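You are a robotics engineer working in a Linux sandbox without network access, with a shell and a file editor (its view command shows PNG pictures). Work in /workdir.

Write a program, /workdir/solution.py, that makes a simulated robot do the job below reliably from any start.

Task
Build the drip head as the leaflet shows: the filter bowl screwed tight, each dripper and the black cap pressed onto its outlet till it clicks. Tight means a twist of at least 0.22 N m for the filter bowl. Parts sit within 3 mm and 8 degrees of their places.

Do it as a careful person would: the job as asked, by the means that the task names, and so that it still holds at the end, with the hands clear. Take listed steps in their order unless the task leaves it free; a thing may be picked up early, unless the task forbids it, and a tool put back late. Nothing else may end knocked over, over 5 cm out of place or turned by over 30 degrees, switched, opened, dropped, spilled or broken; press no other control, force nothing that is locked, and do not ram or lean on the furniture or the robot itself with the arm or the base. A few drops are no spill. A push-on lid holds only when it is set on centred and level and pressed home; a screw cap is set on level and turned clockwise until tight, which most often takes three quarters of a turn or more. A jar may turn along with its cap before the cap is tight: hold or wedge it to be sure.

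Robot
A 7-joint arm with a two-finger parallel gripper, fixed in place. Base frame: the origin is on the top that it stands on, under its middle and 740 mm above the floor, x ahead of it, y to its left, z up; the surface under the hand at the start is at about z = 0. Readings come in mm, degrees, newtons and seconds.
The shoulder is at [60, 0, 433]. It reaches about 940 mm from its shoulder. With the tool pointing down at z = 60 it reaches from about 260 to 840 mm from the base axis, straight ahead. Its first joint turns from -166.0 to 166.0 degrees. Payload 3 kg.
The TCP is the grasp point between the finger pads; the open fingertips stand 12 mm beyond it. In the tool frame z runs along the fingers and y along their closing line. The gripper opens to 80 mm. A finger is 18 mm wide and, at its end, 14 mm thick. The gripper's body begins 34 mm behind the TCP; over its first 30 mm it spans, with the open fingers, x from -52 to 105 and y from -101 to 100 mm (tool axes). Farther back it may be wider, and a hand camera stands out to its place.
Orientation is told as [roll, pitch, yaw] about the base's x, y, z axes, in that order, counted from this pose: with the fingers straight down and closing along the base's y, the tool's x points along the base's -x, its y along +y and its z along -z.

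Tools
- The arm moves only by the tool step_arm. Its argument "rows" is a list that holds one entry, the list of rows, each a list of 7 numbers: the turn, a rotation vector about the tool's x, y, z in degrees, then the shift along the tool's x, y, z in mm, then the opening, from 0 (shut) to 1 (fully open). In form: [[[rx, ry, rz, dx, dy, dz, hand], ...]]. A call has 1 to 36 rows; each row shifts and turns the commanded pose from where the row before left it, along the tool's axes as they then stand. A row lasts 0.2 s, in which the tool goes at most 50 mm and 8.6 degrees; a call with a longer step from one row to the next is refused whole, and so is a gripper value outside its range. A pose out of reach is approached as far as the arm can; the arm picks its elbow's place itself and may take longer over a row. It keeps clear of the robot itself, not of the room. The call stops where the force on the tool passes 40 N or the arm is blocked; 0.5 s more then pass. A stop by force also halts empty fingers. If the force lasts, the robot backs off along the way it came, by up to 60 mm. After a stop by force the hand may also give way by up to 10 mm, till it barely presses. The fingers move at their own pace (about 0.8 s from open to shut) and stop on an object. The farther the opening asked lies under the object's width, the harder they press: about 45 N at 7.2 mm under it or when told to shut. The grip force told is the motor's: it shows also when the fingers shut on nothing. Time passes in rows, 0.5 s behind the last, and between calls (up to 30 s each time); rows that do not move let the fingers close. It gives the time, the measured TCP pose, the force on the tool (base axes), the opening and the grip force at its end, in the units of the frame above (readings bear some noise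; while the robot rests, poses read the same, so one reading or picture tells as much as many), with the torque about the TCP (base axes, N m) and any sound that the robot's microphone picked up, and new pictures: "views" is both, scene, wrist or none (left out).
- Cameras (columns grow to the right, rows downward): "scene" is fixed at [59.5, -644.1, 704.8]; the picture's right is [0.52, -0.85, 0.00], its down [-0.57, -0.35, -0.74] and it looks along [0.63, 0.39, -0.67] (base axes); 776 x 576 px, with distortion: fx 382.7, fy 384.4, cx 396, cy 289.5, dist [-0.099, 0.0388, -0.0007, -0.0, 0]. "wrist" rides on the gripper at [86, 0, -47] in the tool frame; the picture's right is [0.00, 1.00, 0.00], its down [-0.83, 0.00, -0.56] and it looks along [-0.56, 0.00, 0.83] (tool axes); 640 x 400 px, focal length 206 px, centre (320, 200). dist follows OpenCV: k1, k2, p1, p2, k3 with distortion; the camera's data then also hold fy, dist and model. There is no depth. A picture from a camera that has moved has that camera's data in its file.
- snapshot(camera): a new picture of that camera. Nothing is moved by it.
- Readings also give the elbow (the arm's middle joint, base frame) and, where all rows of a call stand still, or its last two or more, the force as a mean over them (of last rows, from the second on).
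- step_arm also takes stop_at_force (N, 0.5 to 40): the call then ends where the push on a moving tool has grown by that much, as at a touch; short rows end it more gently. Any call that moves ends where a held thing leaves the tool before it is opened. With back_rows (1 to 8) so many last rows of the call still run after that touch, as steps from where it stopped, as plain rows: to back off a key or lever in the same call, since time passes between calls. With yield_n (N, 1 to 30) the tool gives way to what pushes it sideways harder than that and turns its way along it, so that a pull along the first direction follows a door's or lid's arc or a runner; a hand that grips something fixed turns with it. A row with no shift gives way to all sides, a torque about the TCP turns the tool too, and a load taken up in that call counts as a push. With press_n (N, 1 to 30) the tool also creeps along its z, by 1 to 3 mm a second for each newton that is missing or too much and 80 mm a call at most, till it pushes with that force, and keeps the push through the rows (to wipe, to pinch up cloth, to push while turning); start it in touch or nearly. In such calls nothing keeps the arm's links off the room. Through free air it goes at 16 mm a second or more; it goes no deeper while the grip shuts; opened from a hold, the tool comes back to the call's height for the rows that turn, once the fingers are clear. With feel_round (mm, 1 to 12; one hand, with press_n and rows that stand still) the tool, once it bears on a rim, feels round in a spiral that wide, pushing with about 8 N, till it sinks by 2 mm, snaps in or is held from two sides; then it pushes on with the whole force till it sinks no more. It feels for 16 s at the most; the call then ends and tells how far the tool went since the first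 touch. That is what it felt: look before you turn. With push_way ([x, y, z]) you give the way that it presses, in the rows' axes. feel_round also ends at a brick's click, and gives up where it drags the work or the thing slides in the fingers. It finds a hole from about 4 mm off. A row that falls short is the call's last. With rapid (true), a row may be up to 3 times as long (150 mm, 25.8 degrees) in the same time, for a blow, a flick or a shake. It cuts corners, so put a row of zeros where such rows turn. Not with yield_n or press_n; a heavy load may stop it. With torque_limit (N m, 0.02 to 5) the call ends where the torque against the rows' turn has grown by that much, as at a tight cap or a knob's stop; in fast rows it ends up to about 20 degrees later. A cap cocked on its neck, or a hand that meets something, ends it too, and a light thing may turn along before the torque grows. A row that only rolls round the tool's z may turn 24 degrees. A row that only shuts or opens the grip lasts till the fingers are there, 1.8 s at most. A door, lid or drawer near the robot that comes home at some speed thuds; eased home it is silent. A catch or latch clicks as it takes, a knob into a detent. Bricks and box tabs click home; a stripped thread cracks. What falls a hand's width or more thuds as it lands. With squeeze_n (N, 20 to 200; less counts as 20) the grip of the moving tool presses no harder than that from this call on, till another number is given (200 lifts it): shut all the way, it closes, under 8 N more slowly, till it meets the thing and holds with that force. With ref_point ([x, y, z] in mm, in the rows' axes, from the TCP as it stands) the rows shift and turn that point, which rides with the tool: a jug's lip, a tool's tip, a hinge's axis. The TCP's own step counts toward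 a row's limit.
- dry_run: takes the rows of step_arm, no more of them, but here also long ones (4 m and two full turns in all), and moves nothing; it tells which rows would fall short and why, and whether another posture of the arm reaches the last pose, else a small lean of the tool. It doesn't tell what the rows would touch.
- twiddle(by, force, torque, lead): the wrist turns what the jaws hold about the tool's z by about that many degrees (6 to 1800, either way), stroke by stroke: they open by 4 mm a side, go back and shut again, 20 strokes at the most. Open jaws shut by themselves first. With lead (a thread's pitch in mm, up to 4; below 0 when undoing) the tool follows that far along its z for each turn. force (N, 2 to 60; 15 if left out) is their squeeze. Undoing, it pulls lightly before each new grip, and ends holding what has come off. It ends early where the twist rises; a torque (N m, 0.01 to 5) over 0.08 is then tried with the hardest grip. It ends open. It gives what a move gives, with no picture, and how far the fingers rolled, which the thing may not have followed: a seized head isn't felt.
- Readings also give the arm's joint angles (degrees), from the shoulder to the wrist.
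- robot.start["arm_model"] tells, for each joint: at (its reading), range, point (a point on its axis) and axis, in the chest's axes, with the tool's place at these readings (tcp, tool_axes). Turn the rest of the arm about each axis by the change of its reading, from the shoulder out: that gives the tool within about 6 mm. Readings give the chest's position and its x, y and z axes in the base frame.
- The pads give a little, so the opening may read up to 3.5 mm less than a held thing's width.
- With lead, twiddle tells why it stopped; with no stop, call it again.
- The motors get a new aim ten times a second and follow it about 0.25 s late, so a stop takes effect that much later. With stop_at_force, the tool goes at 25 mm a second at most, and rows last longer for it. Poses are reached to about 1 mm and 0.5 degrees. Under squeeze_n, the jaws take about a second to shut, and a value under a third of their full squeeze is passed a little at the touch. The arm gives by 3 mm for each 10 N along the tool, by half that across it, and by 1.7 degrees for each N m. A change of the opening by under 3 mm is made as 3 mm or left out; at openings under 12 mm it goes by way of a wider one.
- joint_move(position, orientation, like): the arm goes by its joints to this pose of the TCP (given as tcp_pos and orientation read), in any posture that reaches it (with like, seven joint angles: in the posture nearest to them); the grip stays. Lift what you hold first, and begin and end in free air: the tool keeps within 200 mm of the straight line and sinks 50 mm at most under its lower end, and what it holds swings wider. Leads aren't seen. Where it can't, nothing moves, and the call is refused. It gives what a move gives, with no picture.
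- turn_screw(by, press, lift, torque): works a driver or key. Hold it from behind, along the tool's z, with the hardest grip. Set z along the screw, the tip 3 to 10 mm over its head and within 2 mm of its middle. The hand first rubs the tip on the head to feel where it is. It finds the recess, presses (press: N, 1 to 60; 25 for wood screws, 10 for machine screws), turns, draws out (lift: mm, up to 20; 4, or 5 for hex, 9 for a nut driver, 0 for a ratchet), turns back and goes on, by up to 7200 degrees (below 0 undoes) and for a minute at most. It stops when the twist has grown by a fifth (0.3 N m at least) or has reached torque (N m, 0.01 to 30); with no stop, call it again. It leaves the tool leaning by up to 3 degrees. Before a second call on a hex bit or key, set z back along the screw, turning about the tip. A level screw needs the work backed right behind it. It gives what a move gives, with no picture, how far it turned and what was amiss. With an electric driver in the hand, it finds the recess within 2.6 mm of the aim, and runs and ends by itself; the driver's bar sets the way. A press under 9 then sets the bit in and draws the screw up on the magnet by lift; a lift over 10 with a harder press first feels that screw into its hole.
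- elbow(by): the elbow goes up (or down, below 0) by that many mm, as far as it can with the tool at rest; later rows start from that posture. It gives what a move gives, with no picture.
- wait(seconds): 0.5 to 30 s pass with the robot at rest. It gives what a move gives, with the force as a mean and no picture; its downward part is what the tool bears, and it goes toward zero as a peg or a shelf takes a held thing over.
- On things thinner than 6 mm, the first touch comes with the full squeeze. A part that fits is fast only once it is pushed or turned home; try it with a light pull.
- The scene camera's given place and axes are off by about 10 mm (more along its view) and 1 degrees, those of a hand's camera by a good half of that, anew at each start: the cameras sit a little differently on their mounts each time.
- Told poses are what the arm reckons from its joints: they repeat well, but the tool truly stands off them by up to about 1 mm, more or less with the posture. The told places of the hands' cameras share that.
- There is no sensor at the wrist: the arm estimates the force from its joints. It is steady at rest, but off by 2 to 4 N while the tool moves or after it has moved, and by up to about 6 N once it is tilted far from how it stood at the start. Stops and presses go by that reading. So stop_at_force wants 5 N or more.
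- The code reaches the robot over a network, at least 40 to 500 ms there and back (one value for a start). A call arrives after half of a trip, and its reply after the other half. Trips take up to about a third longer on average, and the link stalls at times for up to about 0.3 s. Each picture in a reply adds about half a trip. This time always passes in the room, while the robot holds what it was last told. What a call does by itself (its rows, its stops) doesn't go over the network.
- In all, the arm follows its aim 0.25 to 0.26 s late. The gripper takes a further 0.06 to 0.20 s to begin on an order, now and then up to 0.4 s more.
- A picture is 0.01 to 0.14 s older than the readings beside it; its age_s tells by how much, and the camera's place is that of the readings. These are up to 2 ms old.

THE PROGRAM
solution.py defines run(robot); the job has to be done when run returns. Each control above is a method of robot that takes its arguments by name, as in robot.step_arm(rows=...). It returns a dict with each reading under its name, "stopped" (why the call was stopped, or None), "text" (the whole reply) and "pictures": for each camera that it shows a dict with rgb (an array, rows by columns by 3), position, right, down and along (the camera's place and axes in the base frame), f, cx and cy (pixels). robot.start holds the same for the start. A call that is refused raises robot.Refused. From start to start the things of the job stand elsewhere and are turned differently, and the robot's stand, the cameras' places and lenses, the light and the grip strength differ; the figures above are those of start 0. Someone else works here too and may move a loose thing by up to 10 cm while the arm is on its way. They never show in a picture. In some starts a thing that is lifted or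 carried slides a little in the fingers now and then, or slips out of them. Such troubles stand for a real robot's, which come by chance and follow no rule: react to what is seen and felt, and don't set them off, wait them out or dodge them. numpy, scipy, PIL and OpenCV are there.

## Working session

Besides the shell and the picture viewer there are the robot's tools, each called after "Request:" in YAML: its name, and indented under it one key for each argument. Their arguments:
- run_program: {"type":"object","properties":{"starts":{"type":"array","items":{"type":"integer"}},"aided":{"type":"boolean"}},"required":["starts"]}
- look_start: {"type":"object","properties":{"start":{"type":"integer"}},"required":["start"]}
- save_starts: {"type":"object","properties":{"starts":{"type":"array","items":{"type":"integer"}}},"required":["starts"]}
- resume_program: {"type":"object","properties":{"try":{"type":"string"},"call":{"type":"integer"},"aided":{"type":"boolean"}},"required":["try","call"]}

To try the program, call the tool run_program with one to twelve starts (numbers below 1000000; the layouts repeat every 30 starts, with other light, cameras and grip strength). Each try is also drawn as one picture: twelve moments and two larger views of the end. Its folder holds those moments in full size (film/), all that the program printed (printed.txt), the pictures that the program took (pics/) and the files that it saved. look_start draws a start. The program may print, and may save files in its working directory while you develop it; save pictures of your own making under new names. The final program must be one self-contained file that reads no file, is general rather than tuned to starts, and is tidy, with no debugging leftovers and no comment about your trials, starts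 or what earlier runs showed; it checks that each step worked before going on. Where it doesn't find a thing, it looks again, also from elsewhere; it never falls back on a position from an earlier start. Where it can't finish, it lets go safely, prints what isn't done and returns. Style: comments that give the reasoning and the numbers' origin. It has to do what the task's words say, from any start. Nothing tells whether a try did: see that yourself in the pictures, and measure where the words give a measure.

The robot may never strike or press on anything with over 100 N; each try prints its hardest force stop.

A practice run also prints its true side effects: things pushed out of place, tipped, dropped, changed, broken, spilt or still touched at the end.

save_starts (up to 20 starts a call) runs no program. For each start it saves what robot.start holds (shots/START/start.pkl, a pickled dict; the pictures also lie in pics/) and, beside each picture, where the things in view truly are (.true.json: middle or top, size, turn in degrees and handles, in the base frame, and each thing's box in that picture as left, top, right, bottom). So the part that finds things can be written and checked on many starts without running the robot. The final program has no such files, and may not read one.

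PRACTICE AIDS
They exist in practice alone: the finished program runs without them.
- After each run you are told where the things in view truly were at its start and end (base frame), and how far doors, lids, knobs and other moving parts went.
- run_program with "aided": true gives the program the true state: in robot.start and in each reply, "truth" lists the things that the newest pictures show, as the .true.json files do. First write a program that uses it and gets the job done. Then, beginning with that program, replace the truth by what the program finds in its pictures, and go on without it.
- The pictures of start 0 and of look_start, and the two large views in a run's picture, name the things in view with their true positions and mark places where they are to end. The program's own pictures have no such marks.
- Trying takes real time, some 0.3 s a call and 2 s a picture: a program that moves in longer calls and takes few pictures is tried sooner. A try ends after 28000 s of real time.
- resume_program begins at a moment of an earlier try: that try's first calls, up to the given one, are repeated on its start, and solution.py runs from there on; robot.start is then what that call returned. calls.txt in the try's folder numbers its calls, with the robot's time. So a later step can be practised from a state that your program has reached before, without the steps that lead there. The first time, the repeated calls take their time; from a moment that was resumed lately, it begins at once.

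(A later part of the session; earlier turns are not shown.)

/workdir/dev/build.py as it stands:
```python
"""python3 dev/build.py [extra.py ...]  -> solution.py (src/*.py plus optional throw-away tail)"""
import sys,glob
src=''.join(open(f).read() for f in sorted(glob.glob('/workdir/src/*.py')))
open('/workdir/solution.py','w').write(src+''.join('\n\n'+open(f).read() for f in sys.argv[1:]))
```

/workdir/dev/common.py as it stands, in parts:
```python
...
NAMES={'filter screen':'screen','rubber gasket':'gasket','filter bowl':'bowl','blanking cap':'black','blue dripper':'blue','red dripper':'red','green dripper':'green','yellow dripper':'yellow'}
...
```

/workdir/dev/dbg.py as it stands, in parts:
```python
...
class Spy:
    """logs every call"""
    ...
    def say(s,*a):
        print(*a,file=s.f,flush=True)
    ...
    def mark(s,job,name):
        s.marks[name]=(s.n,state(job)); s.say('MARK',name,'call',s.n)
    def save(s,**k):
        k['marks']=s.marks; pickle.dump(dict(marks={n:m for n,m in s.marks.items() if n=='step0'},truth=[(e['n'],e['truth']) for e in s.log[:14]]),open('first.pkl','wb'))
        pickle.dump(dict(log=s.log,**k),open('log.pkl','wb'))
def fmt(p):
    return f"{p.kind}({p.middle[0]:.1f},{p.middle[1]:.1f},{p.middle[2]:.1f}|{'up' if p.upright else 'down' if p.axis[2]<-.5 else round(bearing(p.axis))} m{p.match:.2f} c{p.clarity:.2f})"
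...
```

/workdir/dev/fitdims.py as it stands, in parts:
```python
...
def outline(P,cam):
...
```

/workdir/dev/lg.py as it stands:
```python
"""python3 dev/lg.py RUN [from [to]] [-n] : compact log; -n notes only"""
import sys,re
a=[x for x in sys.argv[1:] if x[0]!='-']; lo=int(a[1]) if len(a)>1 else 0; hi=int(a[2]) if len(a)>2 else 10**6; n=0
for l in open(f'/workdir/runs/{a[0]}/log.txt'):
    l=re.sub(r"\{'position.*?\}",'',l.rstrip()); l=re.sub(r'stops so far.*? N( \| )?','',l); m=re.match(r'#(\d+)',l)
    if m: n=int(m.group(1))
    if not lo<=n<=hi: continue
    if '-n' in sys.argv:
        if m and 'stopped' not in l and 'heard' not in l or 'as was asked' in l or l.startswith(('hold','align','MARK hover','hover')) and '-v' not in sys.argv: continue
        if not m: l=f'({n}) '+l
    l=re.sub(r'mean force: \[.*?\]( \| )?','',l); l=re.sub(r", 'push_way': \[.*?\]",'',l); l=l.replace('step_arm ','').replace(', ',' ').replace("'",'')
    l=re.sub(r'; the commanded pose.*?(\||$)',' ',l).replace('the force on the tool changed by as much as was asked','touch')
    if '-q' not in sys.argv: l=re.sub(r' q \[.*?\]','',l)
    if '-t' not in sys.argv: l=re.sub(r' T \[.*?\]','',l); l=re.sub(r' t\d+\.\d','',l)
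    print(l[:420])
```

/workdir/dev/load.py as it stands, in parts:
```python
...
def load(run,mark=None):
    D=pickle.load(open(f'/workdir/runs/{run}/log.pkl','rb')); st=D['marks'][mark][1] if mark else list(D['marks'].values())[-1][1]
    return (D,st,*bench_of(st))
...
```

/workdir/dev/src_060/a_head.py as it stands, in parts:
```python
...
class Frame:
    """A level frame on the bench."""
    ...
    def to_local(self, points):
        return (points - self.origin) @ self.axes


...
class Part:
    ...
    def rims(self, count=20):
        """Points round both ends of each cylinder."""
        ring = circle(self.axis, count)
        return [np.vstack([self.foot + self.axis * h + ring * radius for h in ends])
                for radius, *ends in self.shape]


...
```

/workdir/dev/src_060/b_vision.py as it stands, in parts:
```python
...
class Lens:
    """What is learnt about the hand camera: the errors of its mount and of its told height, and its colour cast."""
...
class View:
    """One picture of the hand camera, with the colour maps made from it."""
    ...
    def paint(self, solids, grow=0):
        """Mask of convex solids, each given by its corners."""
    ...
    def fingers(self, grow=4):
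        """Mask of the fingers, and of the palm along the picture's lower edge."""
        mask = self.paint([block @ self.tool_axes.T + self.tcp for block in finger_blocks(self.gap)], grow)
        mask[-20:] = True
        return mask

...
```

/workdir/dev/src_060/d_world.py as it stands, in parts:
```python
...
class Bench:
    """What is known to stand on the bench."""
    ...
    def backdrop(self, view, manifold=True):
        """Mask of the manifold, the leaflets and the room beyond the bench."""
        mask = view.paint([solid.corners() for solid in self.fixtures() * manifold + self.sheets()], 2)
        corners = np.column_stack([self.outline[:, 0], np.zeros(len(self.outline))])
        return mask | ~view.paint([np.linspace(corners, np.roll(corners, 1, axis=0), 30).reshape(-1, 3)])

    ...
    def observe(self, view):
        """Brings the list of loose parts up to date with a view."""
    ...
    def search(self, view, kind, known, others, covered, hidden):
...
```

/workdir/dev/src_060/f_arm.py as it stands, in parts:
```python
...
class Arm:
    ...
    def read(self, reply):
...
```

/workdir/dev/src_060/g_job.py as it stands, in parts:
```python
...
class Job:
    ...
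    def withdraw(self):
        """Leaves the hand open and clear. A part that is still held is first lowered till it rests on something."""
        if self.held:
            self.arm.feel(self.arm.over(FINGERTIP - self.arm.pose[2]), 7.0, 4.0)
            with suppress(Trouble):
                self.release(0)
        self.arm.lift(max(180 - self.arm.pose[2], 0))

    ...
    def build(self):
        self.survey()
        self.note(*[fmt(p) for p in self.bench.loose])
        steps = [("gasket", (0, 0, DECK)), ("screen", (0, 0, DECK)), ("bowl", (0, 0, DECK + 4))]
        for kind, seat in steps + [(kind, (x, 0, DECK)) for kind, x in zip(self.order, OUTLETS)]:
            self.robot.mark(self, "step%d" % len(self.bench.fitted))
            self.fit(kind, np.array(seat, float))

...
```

```bash
cd /workdir && cat dev/dbg.py && cat dev/t66.py && cat > dev/early.py <<'E'
def run(robot):
    spy=Spy(robot); job=Job(spy)
    class Stop(Exception): pass
    look=job.look_at
    def look_at(*a):
        v=look(*a); spy.say('LOOK',np.round(a[0]),*[fmt(p) for p in job.bench.loose if p.kind in('screen','black')]); return v
    job.look_at=look_at
    def room(part): raise Stop
    job.make_room=room
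    fit=job.fit
    def fit2(kind,seat):
        if kind=='bowl': raise Stop
        fit(kind,seat)
    job.fit=fit2
    try:
        try: job.build(); print('DONE')
        except Trouble as t: print('FAIL',t)
        except Stop: print('stop')
        if job.bench: spy.mark(job,'end')
        job.withdraw()
    except Exception: print(traceback.format_exc()[-500:])
    print('calls',spy.n,'clock',spy.last['clock'],'cpu',round(time.process_time()-spy.t0))
    spy.save()
E
python3 dev/build.py dev/dbg.py dev/early.py
```

```text
import pickle, time, traceback
NAMES={'filter screen':'screen','rubber gasket':'gasket','filter bowl':'bowl','blanking cap':'black','blue dripper':'blue','red dripper':'red','green dripper':'green','yellow dripper':'yellow'}
class Spy:
    """logs every call"""
    def __init__(s, robot):
        s.r=robot; s.start=robot.start; s.Refused=robot.Refused; s.n=0; s.marks={}; s.log=[]; s.f=open('log.txt','w'); s.last=robot.start; s.t0=time.process_time()
    def say(s,*a):
        print(*a,file=s.f,flush=True)
    def __getattr__(s,name):
        def call(**kw):
            s.n+=1
            o=getattr(s.r,name)(**kw)
            if name=='snapshot':
                s.log.append(dict(n=s.n,pic=o['pictures'][kw['camera']],cam=kw['camera'],truth=o.get('truth'),gap=s.last['finger_gap'],p=np.array(s.last['tcp_pos']),q=s.last['joint angles']))
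                s.say(f'#{s.n} snap {len(s.log)-1}')
            elif name!='dry_run':
                s.last=o; k={a:b for a,b in kw.items() if a not in('rows','position','orientation','like')}
                extra=[l for l in o['text'].split('\n') if not l.startswith(('clock','tcp_pos','orientation','ft_','finger_gap','grasp_f','joint','elbow','chest','truth'))]
                s.say(f'#{s.n} {name}',len(kw['rows'][0]) if 'rows' in kw else '',k or '',f"t{o['clock']}",o['tcp_pos'],o['orientation'],'F',o['ft_force'],'T',o['ft_torque'],'gap',o['finger_gap'],o['grasp_force'],'q',[round(x) for x in o['joint angles']],' | '.join(extra)[:400])
            return o
        return call
    def mark(s,job,name):
        s.marks[name]=(s.n,state(job)); s.say('MARK',name,'call',s.n)
    def save(s,**k):
        k['marks']=s.marks; pickle.dump(dict(marks={n:m for n,m in s.marks.items() if n=='step0'},truth=[(e['n'],e['truth']) for e in s.log[:14]]),open('first.pkl','wb'))
        pickle.dump(dict(log=s.log,**k),open('log.pkl','wb'))
def fmt(p):
    return f"{p.kind}({p.middle[0]:.1f},{p.middle[1]:.1f},{p.middle[2]:.1f}|{'up' if p.upright else 'down' if p.axis[2]<-.5 else round(bearing(p.axis))} m{p.match:.2f} c{p.clarity:.2f})"
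def state(job):
    b=job.bench; fr=lambda f:(*f.origin[:2],f.yaw,f.origin[2]); pt=lambda p:(p.kind,p.foot,p.axis,p.match,p.clarity)
    return dict(level=job.lens.level,mount=job.lens.mount,gains=job.lens.gains,manifold=fr(b.manifold),leaflets=[fr(l) for l in b.leaflets],loose=[pt(p) for p in b.loose],fitted=[pt(p) for p in b.fitted],outline=b.outline,cells=b.cells.astype('f4'),tally=np.int8(b.tally),order=job.order,pose=job.arm.pose,
        held=None if job.held is None else pt(job.held),rails=[(r.middle,r.axes,r.half) for r in b.rails],opening=job.arm.opening,reply={k:v for k,v in job.arm.reply.items() if k not in('pictures','truth','arm_model')})
def restore(spy):
    import base64,zlib
    n,st=pickle.loads(zlib.decompress(base64.b64decode(STATE))); spy.n=n
    if 'tcp_pos' not in spy.start: spy.start=spy.last=st['reply']
    job=Job(spy)
    job.lens.level=st.get('level',0.); job.arm.count_heights_from(job.lens.level); job.lens.mount=st['mount']; job.lens.gains=st['gains']
    b=job.bench=Bench(Frame(*st['manifold']),[Frame(*l) for l in st['leaflets']]); b.loose=[Part(*p) for p in st['loose']]; b.fitted=[Part(*p) for p in st['fitted']]
    b.outline=st['outline']; b.tally=np.int16(st.get('tally',np.zeros((2,len(b.LEVELS),*b.cells.shape[:2])))); b.cells=st['cells'].astype(float) if 'tally' in st else b.cells; b.carve([]); b.rails=[Solid(*r) for r in st['rails']]
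    job.frame=b.manifold; job.order=st["order"]; job.held=st['held'] and Part(*st['held']); job.arm.opening=st['opening']
    return job
def ps(p): return '['+' '.join(f'{x:.1f}' for x in p)+']'

def bring(job,spy,kind,seat):
    shifts=0
    for i in range(5):
        part=job.locate(kind); mv=plan_move(job.bench,job.arm.pose,part,seat,shifts)
        spy.say('PLAN',fmt(part),ps(mv.grasp),mv.gap,ps(mv.put),round(mv.cost),mv.mounts)
        job.pick(part,mv)
        if mv.mounts: return mv
        shifts+=mv.put[4]==mv.grasp[4]
        job.put(mv.put)
def tell(job,spy,word):
    o=spy.snapshot(camera='wrist'); print([(t['centre'],t['tilt'],t['yaw']) for t in o['truth'] if word in t['name']],ps(job.arm.pose),job.arm.force,job.arm.reply['ft_torque'])
"""replays the survey on recorded pictures"""
exec(open('/workdir/dev/common.py').read())
import json
V=pickle.load(open('/workdir/dev/first_views.pkl','rb')); M=pickle.load(open('/workdir/dev/manifolds.pkl','rb'))
R={}
for s,(run,pics) in list(V.items())[int(sys.argv[1])::2]:
    if s==135: continue
    lens=Lens(); hi=[]; lo=[]
    for f in sorted(glob.glob(f'/workdir/runs/{run}/pics/*_wrist.json'))[1:18]:
        p=json.load(open(f)); p['rgb']=cv2.imread(f[:-4]+'png')[...,::-1]
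        (hi if p['position'][2]>500 and not lo else lo).append(p)
    def mk(p):
        v=View(p,80,lens); lens.gains=grey_gains(v); v.develop(); return v
    hi=hi[-4:]; views=[mk(hi[0])]; manifold,a0=find_manifold(views[0])
    for x,p in zip((110,300,0),hi[1:]):
        views.append(mk(p))
        if x==110:
            again,agreed=find_manifold(views[-1])
            if agreed>200: views,manifold=views[1:],again
        manifold,agreed=fit_manifold(views,manifold,(6,4,3,2),True)
    for v in views: v.develop()
    L=find_leaflets(views,manifold); la=fit_leaflet(views,L[0],(2,))[1]; a1=agreed/len(views)
    lens.gains=paper_gains(views[0],L[0])
    for p in lo[:7]:
        views.append(View(p,80,lens)); manifold,_=fit_manifold(views,manifold,(4,2),True)
    manifold,a2=fit_manifold(views,manifold,(2,1.5),True)
    for v in views: v.develop()
    l=fit_leaflet(views,L[0],(4,2))[0]; panels=sheet_points(l,-100.,78.)
    reads=[read_leaflet(v,l) for v in sorted(views,key=lambda v:-pixels_per_mm(v,panels)) if pixels_per_mm(v,panels)>.6]
    T=['blue','red','black','yellow','red','green']
    m=Frame(*M[s%30][0]); lt=Frame(*M[s%30][1][0])
    R[s]=(a0,a1,la,len(L),a2/len(views),np.linalg.norm(manifold.origin-m.origin),np.linalg.norm(l.origin-lt.origin),sum(r==T for r in reads),sum(bool(r) and r!=T for r in reads),lens.level)
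pickle.dump(R,open(f'/tmp/r{sys.argv[1]}.pkl','wb'))
```

Request:
run_program:
  starts: [156]

```text
start 156: the program ran to its end; ended at 187 s after 117 calls; force stops 0; side effects: none; picture: runs/062_start156/film.png
truly, at the start (base frame, mm): filter screen middle [851.0, -104.0, 31.0], turned -59.0 degrees; rubber gasket middle [823.0, -40.0, 12.0], turned 93.0 degrees; filter bowl middle [703.0, 132.0, 27.0], turned -137.0 degrees; blue dripper middle [721.0, 250.0, 10.0], turned 121.0 degrees; red dripper middle [663.0, 378.0, 10.0], turned -44.0 degrees; blanking cap middle [743.0, 319.0, 10.0], turned 77.0 degrees; yellow dripper middle [715.0, 368.0, 10.0], turned 109.0 degrees; red dripper middle [784.0, 64.0, 10.0], turned -64.0 degrees; green dripper middle [806.0, 266.0, 10.0], turned -56.0 degrees; leaflet middle [426.0, 225.0, 133.0], turned 93.0 degrees
truly, at the end (base frame, mm): filter screen middle [626.0, 94.0, 67.0], turned -56.0 degrees; rubber gasket middle [626.0, 95.0, 38.0], turned 97.0 degrees; filter bowl middle [703.0, 132.0, 27.0], turned -137.0 degrees; blue dripper middle [721.0, 250.0, 10.0], turned 121.0 degrees; red dripper middle [663.0, 378.0, 10.0], turned -44.0 degrees; blanking cap middle [743.0, 319.0, 10.0], turned 77.0 degrees; yellow dripper middle [715.0, 368.0, 10.0], turned 109.0 degrees; red dripper middle [784.0, 64.0, 10.0], turned -64.0 degrees; green dripper middle [806.0, 266.0, 10.0], turned -56.0 degrees; leaflet middle [426.0, 225.0, 133.0], turned 93.0 degrees
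stop
calls 117 clock 186.6 cpu 25
```

```bash
cd /workdir && cp dev/solution_061.py solution.py; python3 dev/lg.py 062_start156 | grep -E "LOOK|PLAN|NO WAY|snap" | cut -c1-200
```

```text
#4 snap 0
#6 snap 1
#8 snap 2
#11 snap 3
#14 snap 4
#16 snap 5
#18 snap 6
#20 snap 7
#22 snap 8
#24 snap 9
#26 snap 10
#30 snap 11
LOOK [775. 454.   0.] screen(851.2,-103.8,31.0|up m0.84 c0.42) black(743.1,319.3,10.0|up m0.92 c0.97)
#32 snap 12
LOOK [779. 204.   0.] screen(851.2,-103.8,31.0|up m0.84 c0.42) black(743.1,319.3,10.0|up m0.92 c0.97)
#34 snap 13
LOOK [752. -28.   0.] screen(851.2,-103.8,31.0|up m0.84 c0.42) black(743.1,319.3,10.0|up m0.92 c0.97)
#36 snap 14
LOOK [824. -40.  12.] black(743.1,319.3,10.0|up m0.92 c0.97)
#38 snap 15
LOOK [752. -28.   0.] black(743.1,319.3,10.0|up m0.92 c0.97)
#42 snap 16
LOOK [611. -16.   0.] black(743.1,319.3,10.0|up m0.92 c0.97)
#44 snap 17
LOOK [779. 204.   0.] black(743.1,319.3,10.0|up m0.92 c0.97)
#46 snap 18
LOOK [569. 202.   0.] black(743.1,319.3,10.0|up m0.92 c0.97)
#49 snap 19
LOOK [775. 454.   0.] screen(791.5,536.4,13.0|167 m0.65 c0.92) black(743.1,319.3,10.0|up m0.92 c0.97)
#53 snap 20
LOOK [577. 423.   0.] screen(791.5,536.4,13.0|167 m0.65 c0.92) black(743.1,319.3,10.0|up m0.92 c0.97)
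#56 snap 21
LOOK [833. -42.   2.] screen(851.3,-103.2,31.0|up m0.71 c1.00) black(743.1,319.3,10.0|up m0.92 c0.97)
PLAN gasket(823.8,-39.2,12.0|up m0.82 c1.00) [823.8 -39.2 23.7 -105.0 0.0] 0.0 [624.8 95.1 66.2 258.2 0.0] 46 mount
#59 snap 22
#71 snap 23
#73 snap 24
#78 snap 25
#80 snap 26
#86 snap 27
#88 snap 28
LOOK [ 851. -103.   31.] screen(852.1,-103.3,31.0|up m0.83 c1.00) black(743.1,319.3,10.0|up m0.92 c0.97)
PLAN screen(852.1,-103.3,31.0|up m0.83 c1.00) [852.1 -103.3 46.0 -180.0 10.0] 40.0 [624.8 95.1 82.0 183.2 10.0] 13 mount
#93 snap 29
#106 snap 30
#108 snap 31
```

```bash
cd /workdir && cat dev/common.py | head -30; for k in screen black; do echo $k first; for f in runs/0{46,50,51,56,58,59,60}_start*/log.txt; do grep -m1 "PLAN $k" $f | sed -E 's/.*\|([^ ]+) m([0-9.]+).*/\2 \1/'; done | sort | head -14 | tr '\n' ';'; echo; echo all;  grep -h "PLAN $k" runs/0{46,50,51,56,58,59,60}_start*/log.txt | sed -E 's/.*\|([^ ]+) m([0-9.]+).*/\2 \1/' | grep -v up| sort | head -30 | tr '\n' ';'; echo; done; ls runs/060_start142 runs/046_start60; df -h /workdir | tail -1
```

```text
import pickle,time,sys,glob,os
exec(''.join(open(f).read() for f in sorted(glob.glob('/workdir/src/*.py'))))
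NAMES={'filter screen':'screen','rubber gasket':'gasket','filter bowl':'bowl','blanking cap':'black','blue dripper':'blue','red dripper':'red','green dripper':'green','yellow dripper':'yellow'}
def true_part(t):
    k=NAMES[t['name']]; c=np.array(t['centre'],float)
    if t['tilt']<10: ax=UP
    else: ax=lying_axis(k,t['yaw']+(0. if k=='bowl' else 180.))
    return Part(k,c-ax*SHAPES[k][-1][2]/2,ax)
def tile(v,p,size=300,like=True):
    px=v.project(np.vstack(p.rims())); c=(px.min(0)+px.max(0))/2; h=np.ptp(px,axis=0).max()*0.75+4; s=size/2/h
    M=np.float32([[s,0,size/2-s*c[0]],[0,s,size/2-s*c[1]]])
    a=cv2.warpAffine(np.ascontiguousarray(v.raw[...,::-1]),M,(size,size),flags=cv2.INTER_CUBIC)
    for e,_ in part_edges(v,p):
        for q in v.project(e[:,:3]): cv2.circle(a,tuple(np.int32((q-c)*s+size/2+.5)),1,(255,0,255),-1)
    if not like: return a
    b=cv2.cvtColor(np.uint8(cv2.warpAffine(v.likeness(p.kind),M,(size,size))*255),cv2.COLOR_GRAY2BGR)
    return np.hstack([a,cv2.resize(b,(size//2,size))])
def sheet(ims,cols,out='/workdir/dev/a.png'):
    ims=list(ims)
    while len(ims)%cols: ims.append(np.zeros_like(ims[0]))
    cv2.imwrite(out,np.vstack([np.hstack(ims[i:i+cols]) for i in range(0,len(ims),cols)]))
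screen first
0.78 up;0.81 up;0.82 up;0.82 up;0.82 up;0.82 up;0.83 up;0.83 up;0.84 up;0.84 up;0.84 up;0.84 up;0.85 up;0.85 up;
all

black first
0.83 up;0.85 up;0.85 up;0.86 up;0.87 up;0.87 up;0.88 up;0.88 up;0.88 up;0.88 up;0.88 up;0.88 up;0.89 up;0.89 up;
all

runs/046_start60:
calls.txt
film
film.png
first.pkl
log.pkl
log.txt
pics
printed.txt
solution.py

runs/060_start142:
calls.txt
film
film.png
first.pkl
log.pkl
log.txt
pics
printed.txt
solution.py
/dev/vda        252G   23G   60G  28% /grep: runs/050_start*/log.txt: No such file or directory
grep: runs/050_start*/log.txt: No such file or directory
grep: runs/050_start*/log.txt: No such file or directory
grep: runs/050_start*/log.txt: No such file or directory
```

```bash
cd /workdir && cat > dev/t70.py <<'E'
"""false screens and caps in recorded views"""
exec(open('/workdir/dev/common.py').read())
def bench_of(st):
    lens=Lens(); lens.level,lens.mount,lens.gains=st['level'],st['mount'],st['gains']
    b=Bench(Frame(*st['manifold']),[Frame(*l) for l in st['leaflets']]); b.loose=[Part(*p) for p in st['loose']]; b.outline=st['outline']
    return b,lens
if __name__=='__main__':
  runs=sorted(glob.glob('/workdir/runs/05[1689]_start*')+glob.glob('/workdir/runs/06[02]_start*'))[int(sys.argv[1])::2]
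  for r in runs:
    L=pickle.load(open(r+'/log.pkl','rb'))
    if 'step0' not in L['marks']: continue
    b,lens=bench_of(L['marks']['step0'][1]); n1=L['marks']['hover_gasket_0'][0]
    o=b.manifold.to_local(np.column_stack([b.outline[:,0],np.zeros(len(b.outline))]))
    print('OUT',r[-8:],o[:,0].min().round(),o[:,1].min().round(),[(p.kind,b.manifold.to_local(p.middle)[:2].round(),round(p.match,2)) for p in b.loose if p.kind in('screen','black')])
    for i,e in enumerate(L['log']):
        if e['n']>n1-8: break
        v=View(e['pic'],e['gap'],lens); hidden=v.fingers(); cov=b.backdrop(v)|hidden
        for p in b.loose: cov=cov|v.paint(p.rims(),1)
        for k in('screen','black'):
            for p in b.search(v,k,[],b.loose,cov,hidden):
                print('FALSE',k,round(p.match,2),round(p.clarity,2),'up' if p.upright else 'ly',r.split('/')[-1],i,b.manifold.to_local(p.middle)[:2].round())
E
export OMP_NUM_THREADS=1; (python3 dev/t70.py 0 > /tmp/f0.txt & python3 dev/t70.py 1 > /tmp/f1.txt; wait); cat /tmp/f[01].txt | grep FALSE | grep screen | sort -r | head -24;  cat /tmp/f[01].txt | grep FALSE | grep black | sort -r | head -24; cat /tmp/f[01].txt | grep -c FALSE; cat /tmp/f[01].txt | grep OUT | sed 's/np.float[0-9]*//g;s/array//g' | sort -k2 | head -36
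```

```text
0Traceback (most recent call last):
  File "/workdir/dev/t70.py", line 12, in <module>
    b,lens=bench_of(L['marks']['step0'][1]); n1=L['marks']['hover_gasket_0'][0]
           ~~~~~~~~^^^^^^^^^^^^^^^^^^^^^^^^
  File "/workdir/dev/t70.py", line 4, in bench_of
    lens=Lens(); lens.level,lens.mount,lens.gains=st['level'],st['mount'],st['gains']
                                                  ~~^^^^^^^^^
KeyError: 'level'
Traceback (most recent call last):
  File "/workdir/dev/t70.py", line 12, in <module>
    b,lens=bench_of(L['marks']['step0'][1]); n1=L['marks']['hover_gasket_0'][0]
           ~~~~~~~~^^^^^^^^^^^^^^^^^^^^^^^^
  File "/workdir/dev/t70.py", line 4, in bench_of
    lens=Lens(); lens.level,lens.mount,lens.gains=st['level'],st['mount'],st['gains']
                                                  ~~^^^^^^^^^
KeyError: 'level'
```

```bash
cd /workdir && sed -i "s/st\['level'\]/st.get('level',0.)/" dev/t70.py
export OMP_NUM_THREADS=1; (python3 dev/t70.py 0 > /tmp/f0.txt & python3 dev/t70.py 1 > /tmp/f1.txt; wait); cat /tmp/f[01].txt | grep FALSE | grep screen | sort -r | head -24;  cat /tmp/f[01].txt | grep FALSE | grep black | sort -r | head -24; cat /tmp/f[01].txt | grep -c FALSE; cat /tmp/f[01].txt | grep OUT | sed 's/np.float[0-9]*//g;s/array//g' | sort -k2 | head -36
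```

```text
FALSE screen 0.96 0.48 up 051_start92 12 [ 28. -52.]
FALSE screen 0.96 0.46 up 058_start122 11 [ 28. -52.]
FALSE screen 0.95 0.44 up 060_start152 11 [ 30. -52.]
FALSE screen 0.95 0.15 ly 058_start121 9 [ -88. -210.]
FALSE screen 0.95 0.1 ly 051_start86 7 [ 406. -193.]
FALSE screen 0.93 0.71 up 058_start122 17 [ 28. -52.]
FALSE screen 0.93 0.7 up 060_start152 17 [ 29. -52.]
FALSE screen 0.93 0.11 ly 059_start134 7 [ 410. -194.]
FALSE screen 0.93 0.11 ly 058_start124 7 [ 407. -193.]
FALSE screen 0.92 0.72 up 051_start92 18 [ 29. -52.]
FALSE screen 0.92 0.46 up 060_start152 9 [ 30. -51.]
FALSE screen 0.92 0.17 ly 058_start121 18 [-196. -200.]
FALSE screen 0.92 0.1 ly 058_start126 7 [ 409. -192.]
FALSE screen 0.91 1.0 up 059_start132 8 [  4. -55.]
FALSE screen 0.91 0.61 up 058_start122 10 [ 29. -52.]
FALSE screen 0.91 0.45 up 058_start122 9 [ 29. -52.]
FALSE screen 0.91 0.11 ly 059_start140 7 [ 409. -194.]
FALSE screen 0.91 0.11 ly 056_start102 7 [ 410. -193.]
FALSE screen 0.9 1.0 up 058_start122 8 [ 29. -52.]
FALSE screen 0.9 0.77 up 059_start132 18 [  4. -54.]
FALSE screen 0.9 0.6 up 060_start152 10 [ 29. -52.]
FALSE screen 0.9 0.46 up 051_start92 10 [ 30. -52.]
FALSE screen 0.9 0.35 up 059_start132 9 [  4. -55.]
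FALSE screen 0.9 0.27 up 059_start132 5 [  4. -55.]
FALSE black 0.89 0.46 ly 058_start127 18 [ 205. -156.]
FALSE black 0.88 1.0 ly 058_start120 15 [-215. -227.]
FALSE black 0.88 0.46 ly 056_start97 18 [ 205. -154.]
FALSE black 0.87 1.0 up 051_start90 15 [-214. -227.]
FALSE black 0.87 0.4 up 058_start120 6 [-214. -226.]
FALSE black 0.86 0.78 up 060_start150 13 [-213. -228.]
FALSE black 0.86 0.48 up 060_start150 15 [-213. -229.]
FALSE black 0.86 0.41 up 060_start150 6 [-215. -225.]
FALSE black 0.85 0.9 up 060_start151 17 [  96. -122.]
FALSE black 0.84 1.0 up 059_start132 7 [ -9. -64.]
FALSE black 0.84 0.9 up 058_start121 17 [  96. -122.]
FALSE black 0.84 0.9 up 058_start121 12 [  97. -122.]
FALSE black 0.84 0.89 up 060_start151 12 [  96. -122.]
FALSE black 0.84 0.77 up 058_start127 11 [ 205. -155.]
FALSE black 0.83 0.94 ly 058_start127 5 [ 205. -155.]
FALSE black 0.83 0.92 ly 056_start97 5 [ 205. -155.]
FALSE black 0.83 0.77 up 058_start127 19 [ 205. -155.]
FALSE black 0.83 0.42 up 056_start97 1 [ 204. -155.]
FALSE black 0.82 1.0 ly 058_start120 16 [-215. -227.]
FALSE black 0.82 0.78 up 056_start97 19 [ 205. -155.]
FALSE black 0.82 0.42 up 060_start151 1 [  97. -122.]
FALSE black 0.82 0.42 up 058_start127 1 [ 205. -155.]
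FALSE black 0.81 0.94 up 060_start151 7 [  97. -123.]
FALSE black 0.81 0.84 up 056_start97 17 [ 205. -154.]
500
OUT _start83 -243.0 -269.0 [('screen', ([-163., -117.]), (0.71)), ('black', ([ 164., -101.]), (0.76))]
OUT _start83 -244.0 -268.0 [('screen', ([-163., -117.]), (0.74)), ('black', ([ 163., -101.]), (0.75))]
OUT _start84 -245.0 -268.0 [('screen', ([ 156., -107.]), (0.94)), ('black', ([  97., -108.]), (0.83))]
OUT _start85 -244.0 -268.0 [('screen', ([197.,  48.]), (0.93)), ('black', ([  99., -104.]), (0.79))]
OUT _start86 -241.0 -268.0 [('screen', ([-169., -101.]), (0.88)), ('black', ([ 214., -175.]), (0.94))]
OUT _start87 -240.0 -268.0 [('screen', ([ -43., -148.]), (0.91)), ('black', ([-144.,  -65.]), (0.83))]
OUT _start88 -241.0 -269.0 [('screen', ([-194.,  -72.]), (0.88)), ('black', ([-88., -69.]), (0.88))]
OUT _start89 -240.0 -267.0 [('screen', ([-123., -116.]), (0.81)), ('black', ([  2., -55.]), (0.89))]
OUT _start90 -244.0 -268.0 [('screen', ([ -43., -132.]), (0.9)), ('black', ([ 307., -212.]), (0.79))]
OUT _start91 -241.0 -268.0 [('screen', ([-173., -128.]), (0.84)), ('black', ([  97., -122.]), (0.87))]
OUT _start92 -241.0 -269.0 [('screen', ([ 422., -188.]), (0.78)), ('black', ([   8., -201.]), (0.87))]
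OUT _start93 -240.0 -269.0 [('screen', ([ 119., -110.]), (0.9)), ('black', ([356., -17.]), (0.86))]
OUT _start94 -244.0 -268.0 [('screen', ([ 129., -222.]), (0.91)), ('black', ([331.,   0.]), (0.83))]
OUT _start95 -241.0 -267.0 [('screen', ([-197.,   26.]), (0.91)), ('black', ([ 248., -101.]), (0.88))]
OUT _start96 -244.0 -269.0 [('screen', ([-211., -215.]), (0.87)), ('black', ([ 218., -131.]), (0.82))]
OUT _start97 -240.0 -268.0 [('screen', ([-87., -29.]), (0.92)), ('black', ([301., -92.]), (0.85))]
OUT _start98 -244.0 -268.0 [('screen', ([-85., -10.]), (0.93)), ('black', ([  98., -160.]), (0.92))]
OUT _start99 -240.0 -268.0 [('screen', ([ -82., -196.]), (0.91)), ('black', ([ 286., -136.]), (0.9))]
OUT start100 -241.0 -269.0 [('screen', ([  45., -124.]), (0.87)), ('black', ([ 122., -139.]), (0.81))]
OUT start101 -244.0 -269.0 [('screen', ([-111.,  -70.]), (0.92)), ('black', ([ 303., -153.]), (0.87))]
OUT start102 -240.0 -268.0 [('screen', ([  4., -55.]), (0.9)), ('black', ([ 147., -103.]), (0.82))]
OUT start103 -243.0 -268.0 [('screen', ([-214., -125.]), (0.89)), ('black', ([195.,  64.]), (0.8))]
OUT start104 -245.0 -269.0 [('screen', ([ -69., -134.]), (0.89)), ('black', ([131., -51.]), (0.85))]
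OUT start105 -244.0 -268.0 [('screen', ([ 140., -189.]), (0.9)), ('black', ([  65., -226.]), (0.82))]
OUT start118 -241.0 -269.0 [('screen', ([-194.,  -71.]), (0.88)), ('black', ([-87., -68.]), (0.82))]
OUT start119 -241.0 -268.0 [('screen', ([-123., -116.]), (0.85)), ('black', ([  2., -55.]), (0.84))]
OUT start120 -244.0 -269.0 [('screen', ([ -44., -132.]), (0.9)), ('black', ([ 307., -211.]), (0.83))]
OUT start121 -241.0 -268.0 [('screen', ([-174., -127.]), (0.82))]
OUT start122 -244.0 -269.0 [('screen', ([ 420., -188.]), (0.77)), ('black', ([   7., -201.]), (0.89))]
OUT start123 -242.0 -269.0 [('screen', ([ 119., -109.]), (0.9)), ('black', ([356., -17.]), (0.8))]
OUT start124 -241.0 -268.0 [('screen', ([ 129., -222.]), (0.9)), ('black', ([331.,   0.]), (0.84))]
OUT start125 -242.0 -268.0 [('screen', ([-197.,   26.]), (0.89)), ('black', ([ 248., -101.]), (0.86))]
OUT start126 -241.0 -269.0 [('screen', ([-211., -214.]), (0.88)), ('black', ([ 218., -131.]), (0.92))]
OUT start127 -241.0 -268.0 [('screen', ([-88., -29.]), (0.93)), ('black', ([301., -93.]), (0.89))]
OUT start128 -241.0 -268.0 [('screen', ([-85., -11.]), (0.92)), ('black', ([  97., -161.]), (0.91))]
OUT start129 -240.0 -269.0 [('screen', ([ -82., -196.]), (0.9)), ('black', ([ 286., -136.]), (0.84))]
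```

```bash
cd /workdir && cat > dev/t71.py <<'E'
"""replays observe() up to the first pick, compares with the truth"""
exec(open('/workdir/dev/common.py').read())
import json
def truth(layout):
    T=[]
    for f in glob.glob(f'/workdir/shots/{layout}/pics/*.true.json'):
        j=json.load(open(f)); j=j if isinstance(j,list) else j.get('things',j)
        for t in j:
            if t['name'] in NAMES and all(np.linalg.norm(np.array(t['centre'])-c)>3 for _,c in T): T.append((NAMES[t['name']],np.array(t['centre'])))
    return T
def bench_of(st):
    lens=Lens(); lens.level,lens.mount,lens.gains=st.get('level',0.),st['mount'],st['gains']
    b=Bench(Frame(*st['manifold']),[Frame(*l) for l in st['leaflets']]); b.outline=st['outline']
    return b,lens
def cases():
    f='/workdir/dev/early_views.pkl'
    if not os.path.exists(f):
        C={}
        for r in sorted(glob.glob('/workdir/runs/05[1689]_start*')+glob.glob('/workdir/runs/06[02]_start*')):
            L=pickle.load(open(r+'/log.pkl','rb'))
            if 'step0' not in L['marks']: continue
            n=0
            for l in open(r+'/log.txt'):
                if l.startswith('PLAN'): break
                if l.startswith('#'): n=int(l.split()[0][1:])
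            C[r.split('/')[-1]]=(L['marks']['step0'],[(e['n'],e['pic'],e['gap']) for e in L['log'] if e['n']<=n])
        pickle.dump(C,open(f,'wb'))
    return pickle.load(open(f,'rb'))
if __name__=='__main__':
  for r,((n0,st),pics) in list(cases().items())[int(sys.argv[1])::2]:
    b,lens=bench_of(st); T=truth(int(r.split('start')[1])%30)
    good=lambda p:any(k==p.kind and np.linalg.norm((c-p.middle)[:2])<16 for k,c in T)
    search=b.search
    def s2(v,k,*a):
        R=search(v,k,*a)
        for p in R:
            if k in('screen','black'):
                near=min(T,key=lambda t:np.linalg.norm(t[1]-p.middle))
                print('TRUE' if good(p) else 'FALSE',k,f'{p.match:.2f} {p.clarity:.2f}','up' if p.upright else 'ly',r,i,b.manifold.to_local(p.middle)[:2].round(),near[0],np.linalg.norm(near[1]-p.middle).round())
        return R
    b.search=s2
    for i,(n,pic,gap) in enumerate(pics):
        if i==0: continue
        b.observe(View(pic,gap,lens))
        if n==n0 or i==len(pics)-1:
            miss=[k for k,c in T if not any(p.kind==k and np.linalg.norm((c-p.middle)[:2])<16 for p in b.loose)]
            print('STATE',int(n==n0),r,len(T),'miss',miss,'wrong',[(p.kind,round(float(p.match),2),round(p.clarity,2)) for p in b.loose if not good(p)],flush=True)
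E
export OMP_NUM_THREADS=1; python3 -c "
__name__='x'
exec(open('/workdir/dev/t71.py').read()); print(len(cases()))"; time (python3 dev/t71.py 0 > /tmp/f0.txt & python3 dev/t71.py 1 > /tmp/f1.txt; wait); cat /tmp/f[01].txt > /tmp/before.txt; grep STATE /tmp/before.txt | grep -v "miss \[\] wrong \[\]" | sort -k3 ; grep -c STATE /tmp/before.txt
```

```text
60
STATE 1 051_start90 9 miss ['green'] wrong []
STATE 1 051_start92 9 miss ['screen'] wrong [('screen', 0.78, 0.25)]
STATE 0 051_start93 9 miss ['yellow'] wrong []
STATE 1 056_start97 9 miss ['green'] wrong []
STATE 1 058_start119 9 miss ['bowl'] wrong []
STATE 1 058_start120 9 miss ['green'] wrong []
STATE 1 058_start121 9 miss ['black'] wrong []
STATE 1 058_start122 9 miss ['screen'] wrong [('screen', 0.77, 0.25)]
STATE 1 058_start127 9 miss ['green'] wrong []
STATE 1 058_start129 9 miss ['red'] wrong []
STATE 1 059_start132 9 miss ['screen'] wrong []
STATE 1 059_start133 9 miss ['gasket'] wrong []
STATE 1 060_start150 9 miss ['green'] wrong []
STATE 1 060_start151 9 miss ['black'] wrong []
STATE 1 060_start152 9 miss ['screen'] wrong [('screen', 0.81, 0.24)]
120
real	5m10.292s
user	9m48.190s
sys	0m5.968s
```

```bash
cd /workdir && echo "screen false, clarity>0.4"; grep "FALSE screen" /tmp/before.txt | awk '$4>0.4' | sort -r | head -14; echo "screen false low clarity";  grep "FALSE screen" /tmp/before.txt | awk '$4<=0.4 && $4>0.2' | sort -r | head -8; echo "screen false upright";  grep "FALSE screen" /tmp/before.txt | grep " up " | sort -r | head -5; echo black; grep "FALSE black" /tmp/before.txt | sort -r | head -30; for k in screen black; do for t in TRUE FALSE; do echo $k $t $(grep "$t $k" /tmp/before.txt | awk '{print $5}' | sort | uniq -c); done; done
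```

```text
screen false, clarity>0.4
FALSE screen 0.88 0.41 ly 058_start121 9 [ 237. -210.] blue 38.0
FALSE screen 0.84 0.80 ly 059_start130 8 [-84. 106.] bowl 87.0
FALSE screen 0.84 0.76 ly 056_start100 8 [-82. 106.] bowl 89.0
FALSE screen 0.84 0.58 ly 056_start105 6 [-162.  -95.] bowl 25.0
FALSE screen 0.82 0.58 ly 060_start135 6 [-162.  -95.] bowl 25.0
FALSE screen 0.82 0.41 ly 056_start105 8 [-160.  -88.] bowl 27.0
FALSE screen 0.81 0.41 ly 058_start121 8 [  54. -210.] red 91.0
FALSE screen 0.81 0.41 ly 056_start100 9 [ 232. -211.] green 74.0
FALSE screen 0.79 0.60 ly 058_start123 8 [-137.  -10.] bowl 26.0
FALSE screen 0.79 0.53 ly 060_start152 10 [  6. -55.] screen 29.0
FALSE screen 0.79 0.41 ly 056_start100 8 [  38. -210.] screen 89.0
FALSE screen 0.78 0.54 ly 051_start92 11 [  6. -57.] screen 30.0
FALSE screen 0.77 0.42 ly 060_start135 8 [-160.  -88.] bowl 27.0
FALSE screen 0.74 0.50 ly 059_start133 15 [-107.  -85.] bowl 26.0
screen false low clarity
FALSE screen 0.85 0.29 ly 051_start93 4 [-135.  -16.] bowl 28.0
FALSE screen 0.83 0.38 up 056_start100 14 [  63. -118.] screen 19.0
FALSE screen 0.83 0.27 ly 058_start125 12 [ 411. -200.] black 190.0
FALSE screen 0.81 0.29 ly 056_start102 9 [ 419. -176.] red 56.0
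FALSE screen 0.81 0.24 ly 060_start152 13 [ 428. -190.] blue 190.0
FALSE screen 0.80 0.36 ly 060_start151 9 [ 188. -220.] blue 36.0
FALSE screen 0.80 0.23 ly 059_start136 10 [-111. -109.] bowl 24.0
FALSE screen 0.79 0.38 ly 060_start152 9 [ -2. -64.] screen 38.0
screen false upright
FALSE screen 0.83 0.38 up 056_start100 14 [  63. -118.] screen 19.0
FALSE screen 0.72 1.00 up 056_start104 10 [188. -36.] bowl 54.0
FALSE screen 0.71 0.78 up 058_start119 5 [ 404. -184.] blue 158.0
FALSE screen 0.70 0.80 up 062_start156 5 [ 407. -187.] yellow 163.0
FALSE screen 0.70 0.79 up 059_start140 5 [ 405. -182.] red 151.0
black
FALSE black 0.91 0.72 ly 059_start130 6 [ 159. -224.] green 3.0
FALSE black 0.87 0.84 up 059_start130 5 [ 162. -222.] green 6.0
FALSE black 0.86 0.78 up 060_start150 13 [-213. -228.] green 4.0
FALSE black 0.83 0.82 up 056_start100 5 [ 161. -221.] green 6.0
FALSE black 0.81 0.84 up 056_start97 17 [ 205. -154.] green 4.0
FALSE black 0.79 0.13 up 056_start102 5 [-154.  -14.] green 6.0
FALSE black 0.78 0.78 ly 058_start122 8 [-73. -54.] bowl 30.0
FALSE black 0.77 0.77 ly 060_start152 8 [-73. -53.] bowl 30.0
FALSE black 0.77 0.45 ly 056_start99 12 [-121.  -93.] bowl 36.0
FALSE black 0.77 0.34 up 060_start135 12 [-164.  -74.] bowl 32.0
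FALSE black 0.77 0.25 ly 060_start152 9 [-69. -55.] bowl 33.0
FALSE black 0.76 0.24 ly 051_start92 10 [-70. -55.] bowl 32.0
FALSE black 0.76 0.14 up 059_start141 10 [-201.   -4.] screen 28.0
FALSE black 0.75 0.15 up 060_start151 11 [ -62. -251.] red 47.0
FALSE black 0.72 0.33 up 056_start105 12 [-163.  -73.] bowl 32.0
FALSE black 0.72 0.12 up 051_start93 5 [-138.   10.] bowl 34.0
FALSE black 0.71 0.66 up 059_start130 9 [361. 109.] yellow 170.0
FALSE black 0.70 0.80 ly 051_start92 9 [-73. -54.] bowl 30.0
FALSE black 0.70 0.53 up 060_start150 8 [222. 117.] red 226.0
FALSE black 0.70 0.48 up 051_start86 8 [234. 118.] bowl 199.0
FALSE black 0.70 0.46 up 060_start146 8 [234. 120.] bowl 201.0
FALSE black 0.70 0.29 up 051_start93 4 [-139.  -13.] bowl 26.0
FALSE black 0.70 0.29 up 051_start85 6 [218.  65.] screen 35.0
FALSE black 0.69 0.50 up 058_start120 8 [225. 119.] red 229.0
FALSE black 0.69 0.34 up 060_start151 8 [ -17. -226.] red 26.0
FALSE black 0.69 0.22 ly 056_start99 10 [-118.  -90.] bowl 37.0
FALSE black 0.69 0.16 ly 060_start151 18 [-220. -193.] gasket 74.0
FALSE black 0.68 0.53 ly 058_start122 13 [-72. -53.] bowl 30.0
FALSE black 0.68 0.52 up 051_start85 8 [-123.  -77.] bowl 35.0
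FALSE black 0.68 0.38 ly 051_start92 6 [ 35. -52.] screen 22.0
screen TRUE 436 up
screen FALSE 159 ly 150 up
black TRUE 5 ly 536 up
black FALSE 24 ly 60 up
```

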